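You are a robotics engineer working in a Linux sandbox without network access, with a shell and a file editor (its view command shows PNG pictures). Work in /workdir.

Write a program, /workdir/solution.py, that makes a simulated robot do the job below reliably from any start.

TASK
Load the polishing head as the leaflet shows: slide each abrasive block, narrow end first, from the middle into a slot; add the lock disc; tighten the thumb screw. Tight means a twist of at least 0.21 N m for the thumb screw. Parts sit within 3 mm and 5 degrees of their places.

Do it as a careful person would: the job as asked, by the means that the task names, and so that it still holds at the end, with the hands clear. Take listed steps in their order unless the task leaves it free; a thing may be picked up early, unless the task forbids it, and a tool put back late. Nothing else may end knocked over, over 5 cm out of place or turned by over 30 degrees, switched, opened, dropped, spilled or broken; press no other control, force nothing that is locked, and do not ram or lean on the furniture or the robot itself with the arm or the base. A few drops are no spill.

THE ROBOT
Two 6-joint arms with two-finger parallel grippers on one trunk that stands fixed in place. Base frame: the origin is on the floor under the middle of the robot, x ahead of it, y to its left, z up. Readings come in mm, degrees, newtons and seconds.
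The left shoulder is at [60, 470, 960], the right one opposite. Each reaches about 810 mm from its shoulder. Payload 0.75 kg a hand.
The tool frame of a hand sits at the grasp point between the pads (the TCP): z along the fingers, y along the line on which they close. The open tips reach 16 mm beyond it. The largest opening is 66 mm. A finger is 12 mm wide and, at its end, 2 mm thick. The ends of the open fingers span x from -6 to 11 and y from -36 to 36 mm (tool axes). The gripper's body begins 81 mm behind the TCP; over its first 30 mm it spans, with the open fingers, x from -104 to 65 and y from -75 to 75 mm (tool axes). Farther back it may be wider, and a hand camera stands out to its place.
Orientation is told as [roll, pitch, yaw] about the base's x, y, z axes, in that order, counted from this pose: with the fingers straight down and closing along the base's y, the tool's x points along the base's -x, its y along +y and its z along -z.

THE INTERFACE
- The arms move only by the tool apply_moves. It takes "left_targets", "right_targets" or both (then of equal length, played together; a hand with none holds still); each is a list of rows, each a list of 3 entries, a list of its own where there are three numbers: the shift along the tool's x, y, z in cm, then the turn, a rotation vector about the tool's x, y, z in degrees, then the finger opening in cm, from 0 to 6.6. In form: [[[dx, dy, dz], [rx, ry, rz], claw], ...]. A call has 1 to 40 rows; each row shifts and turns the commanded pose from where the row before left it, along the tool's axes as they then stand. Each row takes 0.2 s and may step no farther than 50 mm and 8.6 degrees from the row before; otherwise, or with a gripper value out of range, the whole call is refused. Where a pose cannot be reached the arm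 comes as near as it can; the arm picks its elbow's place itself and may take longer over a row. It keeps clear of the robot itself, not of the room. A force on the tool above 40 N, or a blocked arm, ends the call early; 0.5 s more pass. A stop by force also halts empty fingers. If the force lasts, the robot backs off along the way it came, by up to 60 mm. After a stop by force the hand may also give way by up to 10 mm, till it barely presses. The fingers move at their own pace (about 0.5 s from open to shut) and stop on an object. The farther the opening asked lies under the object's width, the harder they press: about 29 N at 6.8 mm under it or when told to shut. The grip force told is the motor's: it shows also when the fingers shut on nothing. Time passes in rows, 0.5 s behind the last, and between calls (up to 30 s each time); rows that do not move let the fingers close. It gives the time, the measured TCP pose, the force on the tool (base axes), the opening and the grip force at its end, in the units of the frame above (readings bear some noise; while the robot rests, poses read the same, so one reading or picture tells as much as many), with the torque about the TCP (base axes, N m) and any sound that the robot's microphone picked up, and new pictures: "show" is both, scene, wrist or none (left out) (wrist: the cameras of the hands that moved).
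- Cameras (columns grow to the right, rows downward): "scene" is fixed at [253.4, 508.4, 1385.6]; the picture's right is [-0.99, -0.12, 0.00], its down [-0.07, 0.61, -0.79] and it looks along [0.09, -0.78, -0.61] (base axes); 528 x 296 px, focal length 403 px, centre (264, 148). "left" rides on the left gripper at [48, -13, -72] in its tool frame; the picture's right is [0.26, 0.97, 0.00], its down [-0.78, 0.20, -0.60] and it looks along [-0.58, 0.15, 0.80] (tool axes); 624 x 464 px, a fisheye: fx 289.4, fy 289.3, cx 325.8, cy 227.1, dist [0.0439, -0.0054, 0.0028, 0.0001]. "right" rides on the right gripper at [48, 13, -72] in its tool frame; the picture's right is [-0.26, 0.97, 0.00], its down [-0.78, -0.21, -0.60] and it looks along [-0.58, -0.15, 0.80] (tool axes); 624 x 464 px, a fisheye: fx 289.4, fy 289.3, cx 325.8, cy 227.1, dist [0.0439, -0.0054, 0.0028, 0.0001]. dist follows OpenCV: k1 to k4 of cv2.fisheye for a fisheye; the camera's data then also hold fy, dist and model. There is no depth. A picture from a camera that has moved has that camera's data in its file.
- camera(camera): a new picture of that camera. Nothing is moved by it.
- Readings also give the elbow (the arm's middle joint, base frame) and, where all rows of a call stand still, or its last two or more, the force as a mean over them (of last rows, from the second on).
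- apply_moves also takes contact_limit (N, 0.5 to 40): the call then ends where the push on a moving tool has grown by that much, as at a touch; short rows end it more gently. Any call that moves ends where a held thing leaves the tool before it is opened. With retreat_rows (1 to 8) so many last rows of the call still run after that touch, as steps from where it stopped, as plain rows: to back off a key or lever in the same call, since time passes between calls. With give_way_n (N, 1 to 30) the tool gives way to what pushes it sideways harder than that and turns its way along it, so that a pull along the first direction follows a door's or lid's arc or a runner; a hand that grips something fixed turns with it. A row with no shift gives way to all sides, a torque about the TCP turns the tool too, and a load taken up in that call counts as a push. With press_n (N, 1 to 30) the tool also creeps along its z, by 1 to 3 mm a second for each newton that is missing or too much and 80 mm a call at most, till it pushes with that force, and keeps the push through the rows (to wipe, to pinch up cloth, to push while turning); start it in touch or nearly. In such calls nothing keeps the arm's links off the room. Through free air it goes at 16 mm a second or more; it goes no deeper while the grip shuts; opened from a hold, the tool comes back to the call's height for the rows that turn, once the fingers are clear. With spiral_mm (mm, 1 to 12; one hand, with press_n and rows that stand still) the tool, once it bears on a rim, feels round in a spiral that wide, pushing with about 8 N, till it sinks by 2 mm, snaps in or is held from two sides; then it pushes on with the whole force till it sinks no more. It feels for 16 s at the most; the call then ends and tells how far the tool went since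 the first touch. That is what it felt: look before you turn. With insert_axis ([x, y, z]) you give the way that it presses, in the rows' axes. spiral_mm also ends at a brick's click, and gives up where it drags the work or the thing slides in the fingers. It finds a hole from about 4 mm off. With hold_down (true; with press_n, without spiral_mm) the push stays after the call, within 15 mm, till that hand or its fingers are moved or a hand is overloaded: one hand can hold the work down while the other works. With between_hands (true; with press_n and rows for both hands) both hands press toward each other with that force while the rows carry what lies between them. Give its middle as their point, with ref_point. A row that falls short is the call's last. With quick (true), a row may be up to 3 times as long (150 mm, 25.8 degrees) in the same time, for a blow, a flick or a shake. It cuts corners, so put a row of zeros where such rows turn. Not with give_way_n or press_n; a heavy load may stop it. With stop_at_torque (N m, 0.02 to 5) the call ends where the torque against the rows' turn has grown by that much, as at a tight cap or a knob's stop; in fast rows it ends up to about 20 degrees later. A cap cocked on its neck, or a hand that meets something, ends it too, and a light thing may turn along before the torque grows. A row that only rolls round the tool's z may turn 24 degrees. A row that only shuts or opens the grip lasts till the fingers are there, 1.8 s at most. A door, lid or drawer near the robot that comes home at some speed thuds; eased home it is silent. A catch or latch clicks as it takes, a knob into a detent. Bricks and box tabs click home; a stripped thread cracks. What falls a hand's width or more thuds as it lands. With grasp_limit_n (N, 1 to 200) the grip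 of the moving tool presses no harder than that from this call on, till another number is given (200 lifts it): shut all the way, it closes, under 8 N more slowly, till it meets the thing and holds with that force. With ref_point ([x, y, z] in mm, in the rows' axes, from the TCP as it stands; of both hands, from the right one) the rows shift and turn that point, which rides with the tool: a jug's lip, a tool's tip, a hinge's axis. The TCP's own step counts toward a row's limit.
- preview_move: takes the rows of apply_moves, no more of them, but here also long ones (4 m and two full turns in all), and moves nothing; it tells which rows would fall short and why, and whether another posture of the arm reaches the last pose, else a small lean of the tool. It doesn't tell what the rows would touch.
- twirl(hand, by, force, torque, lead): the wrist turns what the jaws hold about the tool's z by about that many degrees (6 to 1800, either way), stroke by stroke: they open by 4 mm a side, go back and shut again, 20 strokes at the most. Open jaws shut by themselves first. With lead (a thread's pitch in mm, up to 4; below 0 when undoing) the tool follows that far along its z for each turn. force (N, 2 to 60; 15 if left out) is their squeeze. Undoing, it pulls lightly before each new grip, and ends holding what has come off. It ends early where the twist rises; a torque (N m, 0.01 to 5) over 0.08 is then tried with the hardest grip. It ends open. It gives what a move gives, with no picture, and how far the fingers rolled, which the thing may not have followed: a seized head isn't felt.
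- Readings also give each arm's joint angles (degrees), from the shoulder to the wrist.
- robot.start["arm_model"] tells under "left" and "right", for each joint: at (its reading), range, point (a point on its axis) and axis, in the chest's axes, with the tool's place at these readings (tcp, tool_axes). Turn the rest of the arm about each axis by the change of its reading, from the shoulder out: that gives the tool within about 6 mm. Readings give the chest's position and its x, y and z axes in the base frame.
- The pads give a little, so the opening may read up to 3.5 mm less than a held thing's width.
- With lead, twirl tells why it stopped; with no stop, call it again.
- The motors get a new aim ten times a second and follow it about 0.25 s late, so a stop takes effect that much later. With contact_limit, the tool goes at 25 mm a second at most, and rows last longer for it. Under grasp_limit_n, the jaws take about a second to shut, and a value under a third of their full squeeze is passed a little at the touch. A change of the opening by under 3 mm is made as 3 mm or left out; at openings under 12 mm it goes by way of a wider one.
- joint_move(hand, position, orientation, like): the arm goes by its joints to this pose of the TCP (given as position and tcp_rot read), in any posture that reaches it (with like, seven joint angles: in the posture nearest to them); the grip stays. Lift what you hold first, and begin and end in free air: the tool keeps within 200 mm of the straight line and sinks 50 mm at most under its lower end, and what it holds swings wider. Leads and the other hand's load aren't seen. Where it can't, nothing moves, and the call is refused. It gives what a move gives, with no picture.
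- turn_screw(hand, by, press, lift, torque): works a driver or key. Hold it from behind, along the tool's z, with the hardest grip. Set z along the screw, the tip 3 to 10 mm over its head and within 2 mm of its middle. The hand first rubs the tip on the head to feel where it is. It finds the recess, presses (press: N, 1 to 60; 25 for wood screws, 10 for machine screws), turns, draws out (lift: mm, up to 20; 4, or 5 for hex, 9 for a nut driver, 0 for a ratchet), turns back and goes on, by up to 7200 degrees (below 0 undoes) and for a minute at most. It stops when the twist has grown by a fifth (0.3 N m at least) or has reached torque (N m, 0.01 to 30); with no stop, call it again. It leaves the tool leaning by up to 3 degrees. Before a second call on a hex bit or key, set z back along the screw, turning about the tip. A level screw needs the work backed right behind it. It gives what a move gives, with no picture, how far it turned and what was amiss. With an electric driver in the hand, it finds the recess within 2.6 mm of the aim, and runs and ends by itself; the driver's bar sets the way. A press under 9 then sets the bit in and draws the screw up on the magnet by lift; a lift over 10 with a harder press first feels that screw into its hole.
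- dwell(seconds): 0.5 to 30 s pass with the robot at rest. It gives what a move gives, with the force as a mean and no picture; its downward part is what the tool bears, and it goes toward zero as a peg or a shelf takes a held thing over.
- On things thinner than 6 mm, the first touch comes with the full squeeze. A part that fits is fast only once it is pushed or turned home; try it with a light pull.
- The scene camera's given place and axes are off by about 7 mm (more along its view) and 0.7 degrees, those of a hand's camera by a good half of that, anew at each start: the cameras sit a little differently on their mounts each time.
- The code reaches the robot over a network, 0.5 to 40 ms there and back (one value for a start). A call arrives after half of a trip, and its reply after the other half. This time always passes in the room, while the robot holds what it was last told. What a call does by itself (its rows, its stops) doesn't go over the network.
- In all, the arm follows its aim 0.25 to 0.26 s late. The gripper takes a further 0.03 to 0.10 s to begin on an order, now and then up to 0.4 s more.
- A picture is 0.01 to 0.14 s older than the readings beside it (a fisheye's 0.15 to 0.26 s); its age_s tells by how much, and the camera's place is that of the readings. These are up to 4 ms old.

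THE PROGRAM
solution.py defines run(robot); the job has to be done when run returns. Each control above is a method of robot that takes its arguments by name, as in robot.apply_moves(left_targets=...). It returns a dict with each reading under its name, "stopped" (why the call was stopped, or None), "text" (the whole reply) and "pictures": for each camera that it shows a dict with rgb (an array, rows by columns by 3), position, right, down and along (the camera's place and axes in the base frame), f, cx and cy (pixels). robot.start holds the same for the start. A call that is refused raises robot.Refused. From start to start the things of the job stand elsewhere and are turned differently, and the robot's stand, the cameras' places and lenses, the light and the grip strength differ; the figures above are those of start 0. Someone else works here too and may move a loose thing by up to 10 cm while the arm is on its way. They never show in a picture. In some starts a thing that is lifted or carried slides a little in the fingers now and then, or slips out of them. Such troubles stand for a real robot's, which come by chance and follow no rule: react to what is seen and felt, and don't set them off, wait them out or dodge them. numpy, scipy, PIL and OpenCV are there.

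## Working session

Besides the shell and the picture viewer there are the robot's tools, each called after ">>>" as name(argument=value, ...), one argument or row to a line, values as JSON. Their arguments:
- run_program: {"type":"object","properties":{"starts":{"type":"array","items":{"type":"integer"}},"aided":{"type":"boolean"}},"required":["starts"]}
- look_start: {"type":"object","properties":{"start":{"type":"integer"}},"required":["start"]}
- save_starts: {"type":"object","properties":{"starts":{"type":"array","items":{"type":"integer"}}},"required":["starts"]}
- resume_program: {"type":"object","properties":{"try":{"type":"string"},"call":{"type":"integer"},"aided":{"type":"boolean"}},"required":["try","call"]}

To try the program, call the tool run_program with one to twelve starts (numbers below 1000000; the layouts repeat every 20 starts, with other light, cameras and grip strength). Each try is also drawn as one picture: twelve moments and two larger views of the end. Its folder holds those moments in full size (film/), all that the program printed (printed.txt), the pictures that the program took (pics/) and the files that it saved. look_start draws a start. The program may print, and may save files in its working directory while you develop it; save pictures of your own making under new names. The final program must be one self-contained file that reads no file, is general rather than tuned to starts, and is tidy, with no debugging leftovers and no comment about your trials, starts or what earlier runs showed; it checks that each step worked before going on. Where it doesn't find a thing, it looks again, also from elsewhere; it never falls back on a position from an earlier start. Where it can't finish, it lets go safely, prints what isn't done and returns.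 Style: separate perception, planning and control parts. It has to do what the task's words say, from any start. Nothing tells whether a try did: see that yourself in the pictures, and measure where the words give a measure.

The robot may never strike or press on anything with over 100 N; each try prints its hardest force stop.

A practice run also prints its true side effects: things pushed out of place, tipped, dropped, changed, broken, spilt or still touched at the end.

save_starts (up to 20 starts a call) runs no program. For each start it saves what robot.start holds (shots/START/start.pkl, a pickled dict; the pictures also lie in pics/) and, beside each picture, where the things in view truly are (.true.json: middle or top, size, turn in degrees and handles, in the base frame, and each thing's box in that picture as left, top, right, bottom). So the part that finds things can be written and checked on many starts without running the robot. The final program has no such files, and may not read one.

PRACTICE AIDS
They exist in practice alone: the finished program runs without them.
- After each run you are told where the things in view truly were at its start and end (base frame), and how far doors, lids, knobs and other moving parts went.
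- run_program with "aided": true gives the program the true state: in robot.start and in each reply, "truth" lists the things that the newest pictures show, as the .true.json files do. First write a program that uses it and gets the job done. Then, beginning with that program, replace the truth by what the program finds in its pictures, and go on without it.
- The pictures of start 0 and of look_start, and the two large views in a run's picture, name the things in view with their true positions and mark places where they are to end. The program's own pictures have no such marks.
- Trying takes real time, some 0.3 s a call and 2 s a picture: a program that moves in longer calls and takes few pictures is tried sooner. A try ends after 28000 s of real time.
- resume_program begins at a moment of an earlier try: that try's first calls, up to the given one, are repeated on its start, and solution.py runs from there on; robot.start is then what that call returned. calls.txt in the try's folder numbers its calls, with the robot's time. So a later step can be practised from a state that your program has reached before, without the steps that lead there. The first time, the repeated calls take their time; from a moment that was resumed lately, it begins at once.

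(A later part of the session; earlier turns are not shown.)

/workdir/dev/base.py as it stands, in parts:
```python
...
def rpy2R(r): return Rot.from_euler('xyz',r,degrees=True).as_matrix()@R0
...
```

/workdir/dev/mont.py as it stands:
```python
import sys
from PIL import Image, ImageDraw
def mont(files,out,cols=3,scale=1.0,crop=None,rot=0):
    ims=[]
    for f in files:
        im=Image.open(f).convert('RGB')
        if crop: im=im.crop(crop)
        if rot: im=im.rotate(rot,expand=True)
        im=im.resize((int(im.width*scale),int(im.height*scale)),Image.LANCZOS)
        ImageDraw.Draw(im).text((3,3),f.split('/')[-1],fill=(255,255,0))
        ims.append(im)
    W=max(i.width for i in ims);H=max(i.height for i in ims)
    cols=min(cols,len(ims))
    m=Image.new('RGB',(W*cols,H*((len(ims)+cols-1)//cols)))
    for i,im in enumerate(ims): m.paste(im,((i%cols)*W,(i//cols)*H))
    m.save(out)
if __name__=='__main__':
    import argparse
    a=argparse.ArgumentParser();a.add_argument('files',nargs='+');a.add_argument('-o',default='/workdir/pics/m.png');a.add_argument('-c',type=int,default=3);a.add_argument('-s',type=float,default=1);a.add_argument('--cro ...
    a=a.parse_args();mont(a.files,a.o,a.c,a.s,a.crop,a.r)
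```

View /workdir/pics/m.png

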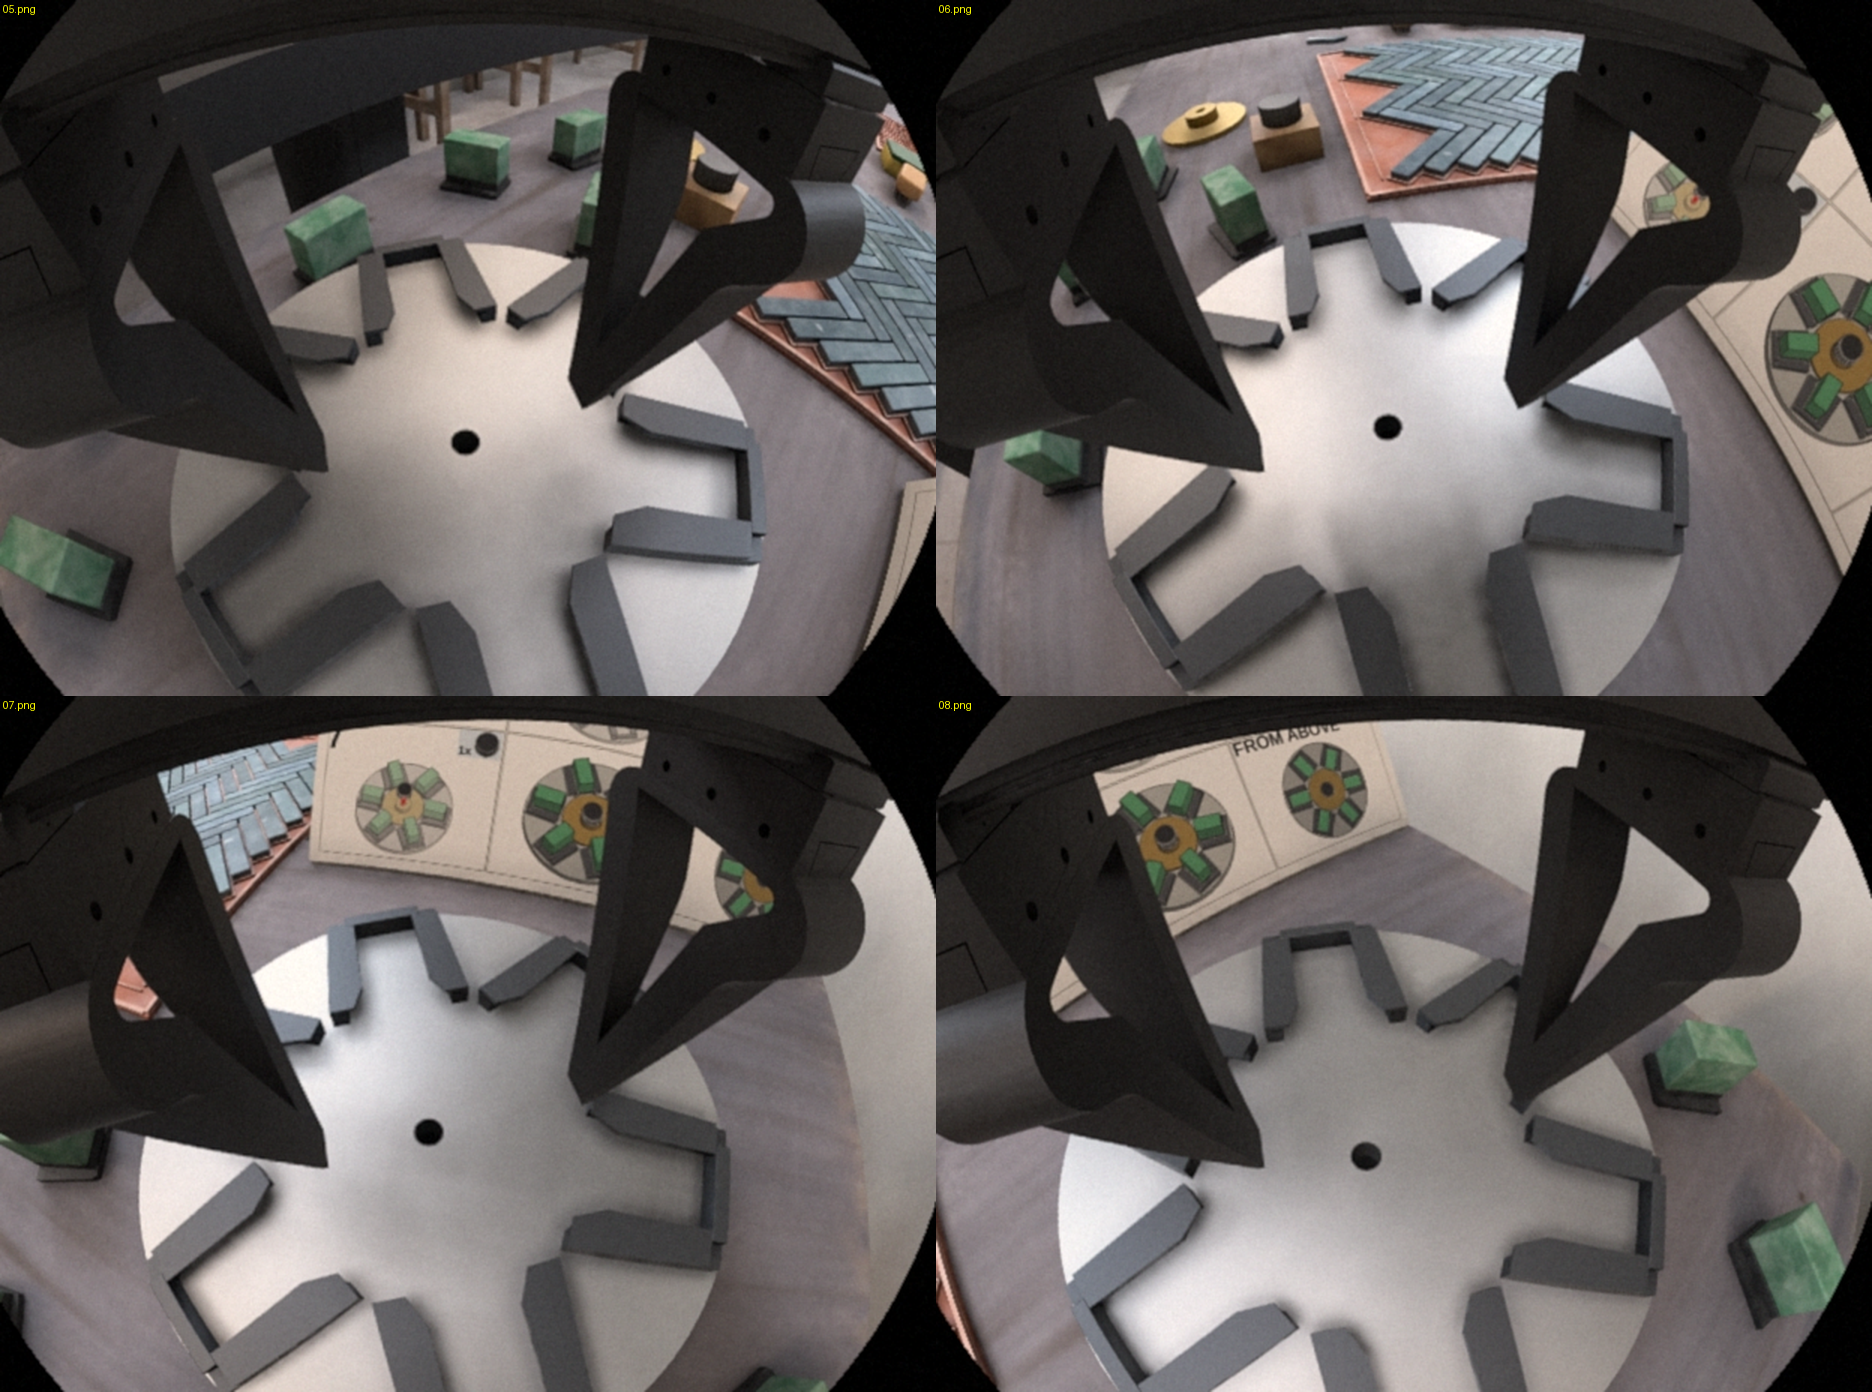

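```bash
cd /workdir && python3 dev/mont.py pics/e1/19.png pics/e1/2[0-4].png -c 3 -s 2.0 -r 180 --crop 170 30 480 330 -o pics/m.png; python3 - <<'E'
import sys; sys.path.insert(0,'/workdir/dev')
from base import *
for s in range(20):
    st=pickle.load(open(f'/workdir/shots/{s}/start.pkl','rb'))
    out=[]
    for h in ['left','right']:
        p=st['pictures'][h];R=rpy2R(st[h+'_tcp_rot']);t=np.array(st[h+'_position'])
        out.append(f"{(R.T@(p['position']-t)).round(1)} {(R.T@p['along']).round(2)} {(R.T@p['right']).round(2)} {p['f']} {p['cx']} {p['cy']} {p['dist'][0]}")
    print(s,*out)
E
```

```text
0 [ 48.  -12.9 -72.9] [-0.58  0.15  0.8 ] [0.25 0.97 0.  ] 289.4 325.8 227.1 0.0439 [ 48.1  12.8 -72.3] [-0.58 -0.15  0.8 ] [-0.26  0.97  0.  ] 289.4 325.8 227.1 0.0439
1 [ 47.8 -12.8 -72.9] [-0.58  0.15  0.8 ] [ 0.26  0.97 -0.  ] 289.4 325.8 227.1 0.0439 [ 48.3  13.  -72.5] [-0.58 -0.15  0.8 ] [-0.26  0.97 -0.  ] 289.4 325.8 227.1 0.0439
2 [ 49.  -13.1 -73.2] [-0.58  0.15  0.8 ] [0.26 0.97 0.  ] 289.4 325.8 227.1 0.0439 [ 48.3  12.9 -72.1] [-0.58 -0.15  0.8 ] [-0.26  0.97 -0.  ] 289.4 325.8 227.1 0.0439
3 [ 47.2 -12.9 -73.2] [-0.58  0.15  0.8 ] [0.25 0.97 0.  ] 289.4 325.8 227.1 0.0439 [ 48.3  13.  -72.2] [-0.58 -0.15  0.8 ] [-0.26  0.97  0.  ] 289.4 325.8 227.1 0.0439
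4 [ 49.2 -13.  -73.1] [-0.58  0.15  0.8 ] [0.26 0.97 0.  ] 289.4 325.8 227.1 0.0439 [ 48.4  12.6 -72.4] [-0.58 -0.15  0.8 ] [-0.25  0.97  0.  ] 289.4 325.8 227.1 0.0439
5 [ 48.8 -13.1 -72.8] [-0.58  0.15  0.8 ] [0.26 0.97 0.  ] 289.4 325.8 227.1 0.0439 [ 48.1  12.6 -72.4] [-0.58 -0.15  0.8 ] [-0.25  0.97  0.  ] 289.4 325.8 227.1 0.0439
6 [ 48.5 -11.6 -73.2] [-0.58  0.15  0.8 ] [ 0.26  0.97 -0.  ] 289.4 325.8 227.1 0.0439 [ 48.6  12.8 -72.5] [-0.58 -0.15  0.8 ] [-0.26  0.97 -0.  ] 289.4 325.8 227.1 0.0439
7 [ 47.9 -11.8 -73. ] [-0.58  0.15  0.8 ] [0.26 0.97 0.  ] 289.4 325.8 227.1 0.0439 [ 48.4  12.8 -72.4] [-0.58 -0.15  0.8 ] [-0.25  0.97  0.  ] 289.4 325.8 227.1 0.0439
8 [ 49.3 -11.9 -73. ] [-0.58  0.15  0.8 ] [0.26 0.97 0.  ] 289.4 325.8 227.1 0.0439 [ 48.   12.6 -72.4] [-0.58 -0.15  0.8 ] [-0.26  0.97 -0.  ] 289.4 325.8 227.1 0.0439
9 [ 48.8 -12.8 -72.9] [-0.58  0.15  0.8 ] [ 0.26  0.97 -0.  ] 289.4 325.8 227.1 0.0439 [ 48.4  12.7 -72.4] [-0.58 -0.15  0.8 ] [-0.25  0.97 -0.  ] 289.4 325.8 227.1 0.0439
10 [ 48.8 -12.9 -72.9] [-0.58  0.15  0.8 ] [0.26 0.97 0.  ] 289.4 325.8 227.1 0.0439 [ 48.3  12.7 -72.1] [-0.58 -0.15  0.8 ] [-0.25  0.97  0.  ] 289.4 325.8 227.1 0.0439
11 [ 48.8 -12.2 -73. ] [-0.58  0.15  0.8 ] [ 0.26  0.97 -0.  ] 289.4 325.8 227.1 0.0439 [ 48.6  12.8 -72.1] [-0.58 -0.15  0.8 ] [-0.26  0.97 -0.  ] 289.4 325.8 227.1 0.0439
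12 [ 47.2 -13.1 -73.4] [-0.58  0.15  0.8 ] [0.26 0.97 0.  ] 289.4 325.8 227.1 0.0439 [ 48.3  13.1 -72.5] [-0.58 -0.15  0.8 ] [-0.26  0.97  0.  ] 289.4 325.8 227.1 0.0439
13 [ 49.5 -12.  -73.4] [-0.58  0.15  0.8 ] [ 0.26  0.97 -0.  ] 289.4 325.8 227.1 0.0439 [ 48.5  12.6 -72.4] [-0.58 -0.15  0.8 ] [-0.26  0.97  0.  ] 289.4 325.8 227.1 0.0439
14 [ 47.7 -12.1 -73.3] [-0.58  0.16  0.8 ] [ 0.26  0.97 -0.  ] 289.4 325.8 227.1 0.0439 [ 48.7  13.  -72.1] [-0.58 -0.15  0.8 ] [-0.26  0.97 -0.  ] 289.4 325.8 227.1 0.0439
15 [ 48.  -13.6 -72.9] [-0.58  0.15  0.8 ] [0.26 0.97 0.  ] 289.4 325.8 227.1 0.0439 [ 48.6  12.8 -72.2] [-0.58 -0.15  0.8 ] [-0.26  0.97  0.  ] 289.4 325.8 227.1 0.0439
16 [ 48.7 -12.1 -72.9] [-0.58  0.15  0.8 ] [0.26 0.97 0.  ] 289.4 325.8 227.1 0.0439 [ 48.4  12.9 -72.3] [-0.58 -0.15  0.8 ] [-0.26  0.97  0.  ] 289.4 325.8 227.1 0.0439
17 [ 47.8 -13.2 -73.1] [-0.58  0.15  0.8 ] [ 0.26  0.97 -0.  ] 289.4 325.8 227.1 0.0439 [ 48.3  12.9 -72.3] [-0.58 -0.15  0.8 ] [-0.26  0.97  0.  ] 289.4 325.8 227.1 0.0439
18 [ 47.5 -13.7 -73. ] [-0.58  0.15  0.8 ] [ 0.26  0.97 -0.  ] 289.4 325.8 227.1 0.0439 [ 47.6  12.9 -70.4] [-0.58 -0.15  0.8 ] [-0.26  0.97  0.  ] 289.4 325.8 227.1 0.0439
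19 [ 47.2 -12.5 -73.1] [-0.58  0.15  0.8 ] [ 0.25  0.97 -0.  ] 289.4 325.8 227.1 0.0439 [ 48.6  13.  -72.4] [-0.58 -0.15  0.8 ] [-0.26  0.97  0.  ] 289.4 325.8 227.1 0.0439
```

View /workdir/pics/m.png

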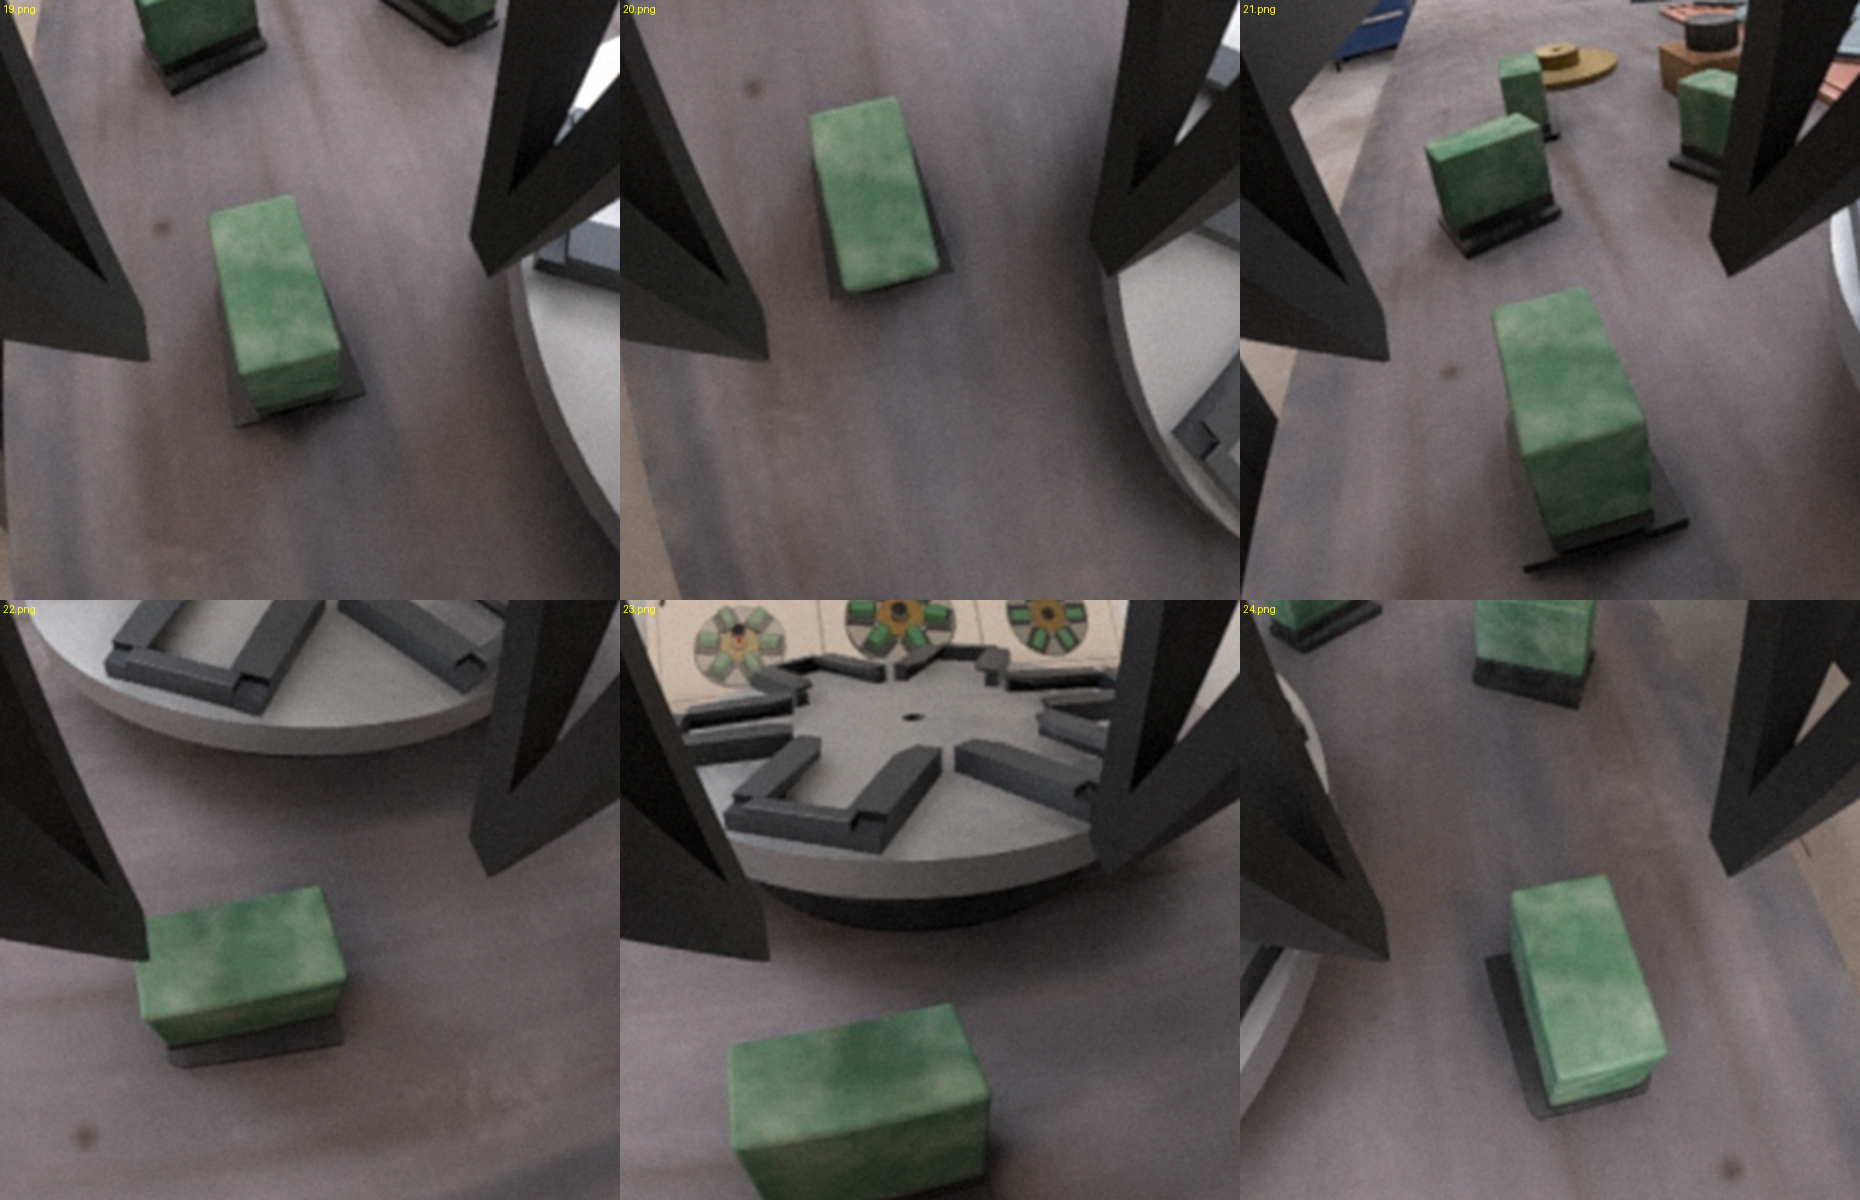

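```bash
cd /workdir && python3 dev/mont.py pics/e1/28.png pics/e1/29.png pics/e1/30.png pics/e1/31.png  -c 2 -s 1.5 -r 180 -o pics/m.png; python3 - <<'E'
from PIL import Image
import numpy as np
def g(f,box,s):
    im=Image.open(f).rotate(180).crop(box); a=(np.asarray(im)/255.)**0.55*255
    return Image.fromarray(a.astype('uint8')).resize((int(im.width*s),int(im.height*s)),Image.BICUBIC)
m=Image.new('RGB',(1800,1200))
m.paste(g('/workdir/pics/e1/16.png',(200,200,425,350),4),(0,0))
m.paste(g('/workdir/pics/e1/13.png',(200,170,425,320),4),(900,0))
m.paste(g('/workdir/pics/e1/23.png',(150,130,375,280),4),(0,600))
m.paste(g('/workdir/pics/e1/21.png',(200,280,425,430),4),(900,600))
m.save('/workdir/pics/m2.png')
E
```

```text
(no output)
```

View /workdir/pics/m.png

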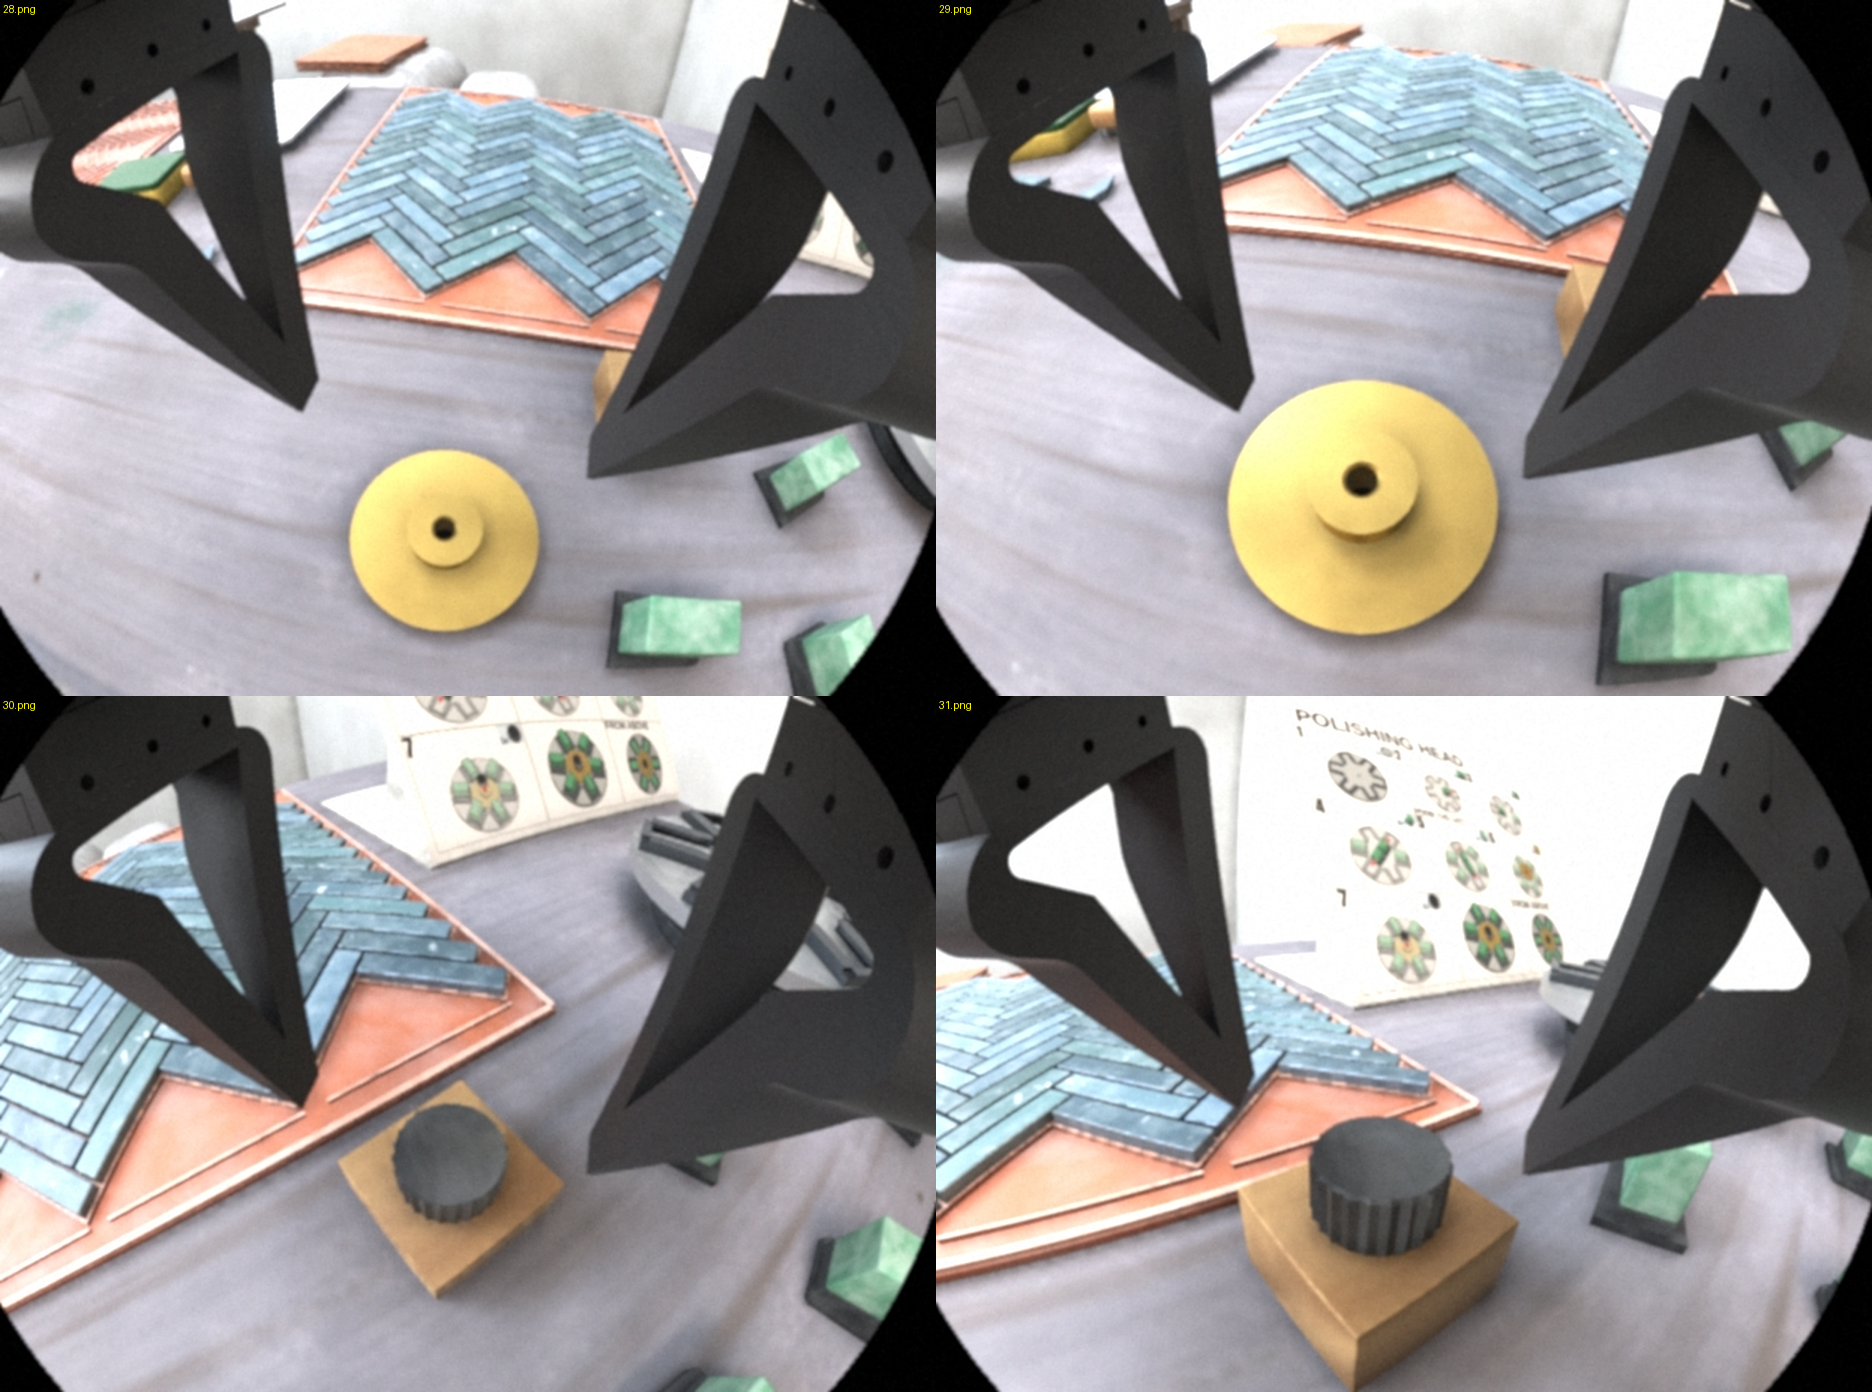

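View /workdir/pics/m2.png

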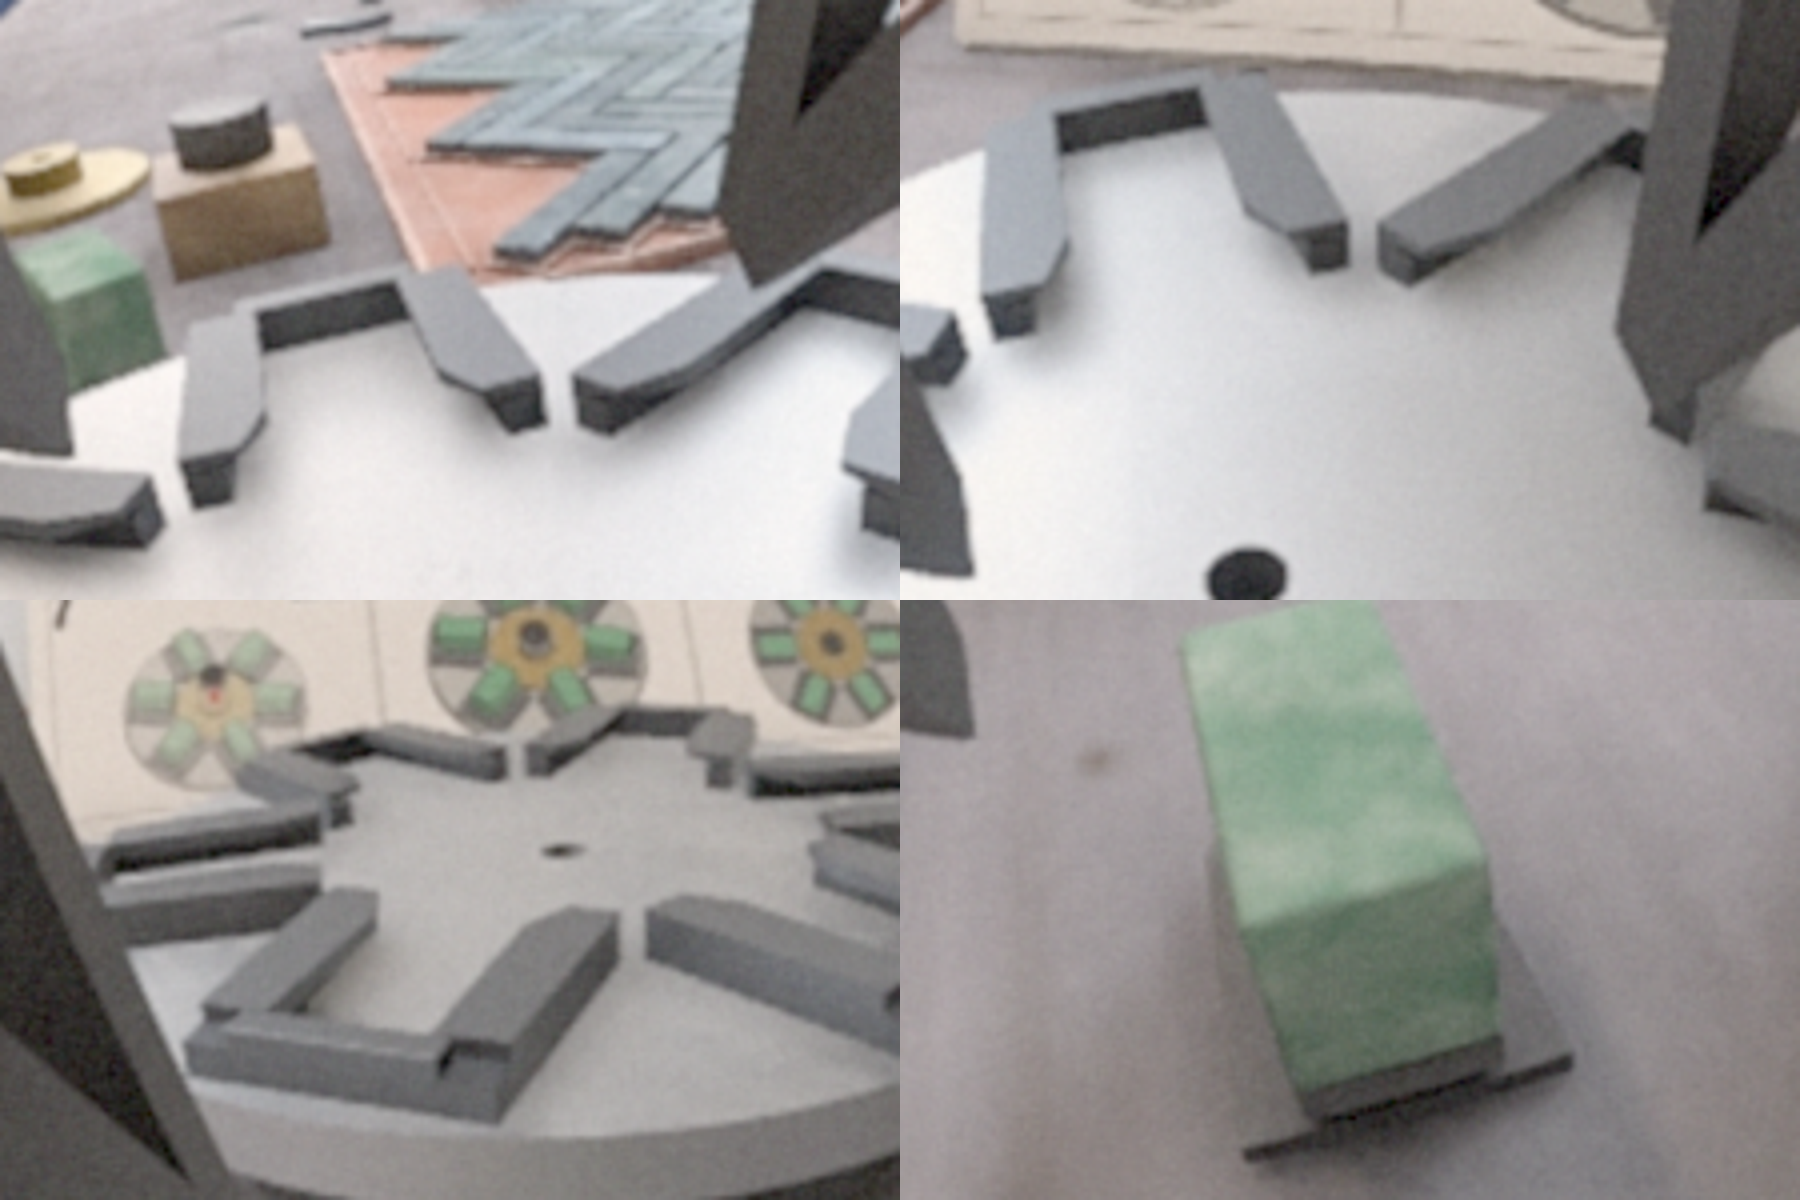

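```bash
cd /workdir && cat > dev/cam.py <<'E'
import numpy as np, cv2
from scipy.spatial.transform import Rotation as Rot
class Cam:
    def __init__(s,pic):
        s.rgb=pic['rgb'];s.f=np.array([pic['f'],pic.get('fy',pic['f'])]);s.c=np.array([pic['cx'],pic['cy']]);s.k=pic.get('dist')
        R=np.stack([pic['right'],pic['down'],pic['along']],1);u,_,v=np.linalg.svd(R)
        s.R=u@v;s.p=np.array(pic['position'],float)
    def proj_c(s,X):
        r=np.hypot(X[...,0],X[...,1])+1e-9;t=np.arctan2(r,X[...,2]);t2=t*t;k=s.k
        d=t*(1+t2*(k[0]+t2*(k[1]+t2*(k[2]+t2*k[3]))))
        return X[...,:2]*(d/r)[...,None]*s.f+s.c
    def proj(s,P): return s.proj_c((P-s.p)@s.R)
    def ray_c(s,uv):
        m=(np.asarray(uv,float)-s.c)/s.f;d=np.hypot(m[...,0],m[...,1])+1e-9;t=d.copy();k=s.k
        for _ in range(8):
            t2=t*t;t=d/(1+t2*(k[0]+t2*(k[1]+t2*(k[2]+t2*k[3]))))
        return np.concatenate([m*(np.sin(t)/d)[...,None],np.cos(t)[...,None]],-1)
    def ray(s,uv): return s.ray_c(uv)@s.R.T
    def hit(s,uv,z):
        d=s.ray(uv);return s.p+d*((z-s.p[2])/d[...,2])[...,None]
    def ortho(s,c,half,res,yaw=0):
        g=np.arange(-half,half,res)+res/2;X,Y=np.meshgrid(g,-g)
        P=np.stack([X,Y,0*X],-1)@Rot.from_euler('z',yaw,degrees=True).as_matrix().T+c
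        uv=s.proj(P).astype('float32')
        return cv2.remap(s.rgb,uv[...,0],uv[...,1],cv2.INTER_CUBIC)
E
python3 - <<'E'
import sys; sys.path.insert(0,'/workdir/dev')
from base import *; from cam import *
from PIL import Image
log=pickle.load(open('/workdir/runs/004_start11/log.pkl','rb'))
ims=[]
for i in (1,3,14,17):
    c=Cam(log[i]['pictures']['right'])
    im=c.ortho(np.array([425,-210,773.]),125,1/3.).copy()
    for v in range(-100,101,50):
        x=int((v+125)*3); cv2.line(im,(x,0),(x,749),(255,0,0),1); cv2.line(im,(0,x),(749,x),(255,0,0),1)
    ims.append(im)
Image.fromarray(np.vstack([np.hstack(ims[:2]),np.hstack(ims[2:])])).save('/workdir/pics/m.png')
E
```

```text
(no output)
```

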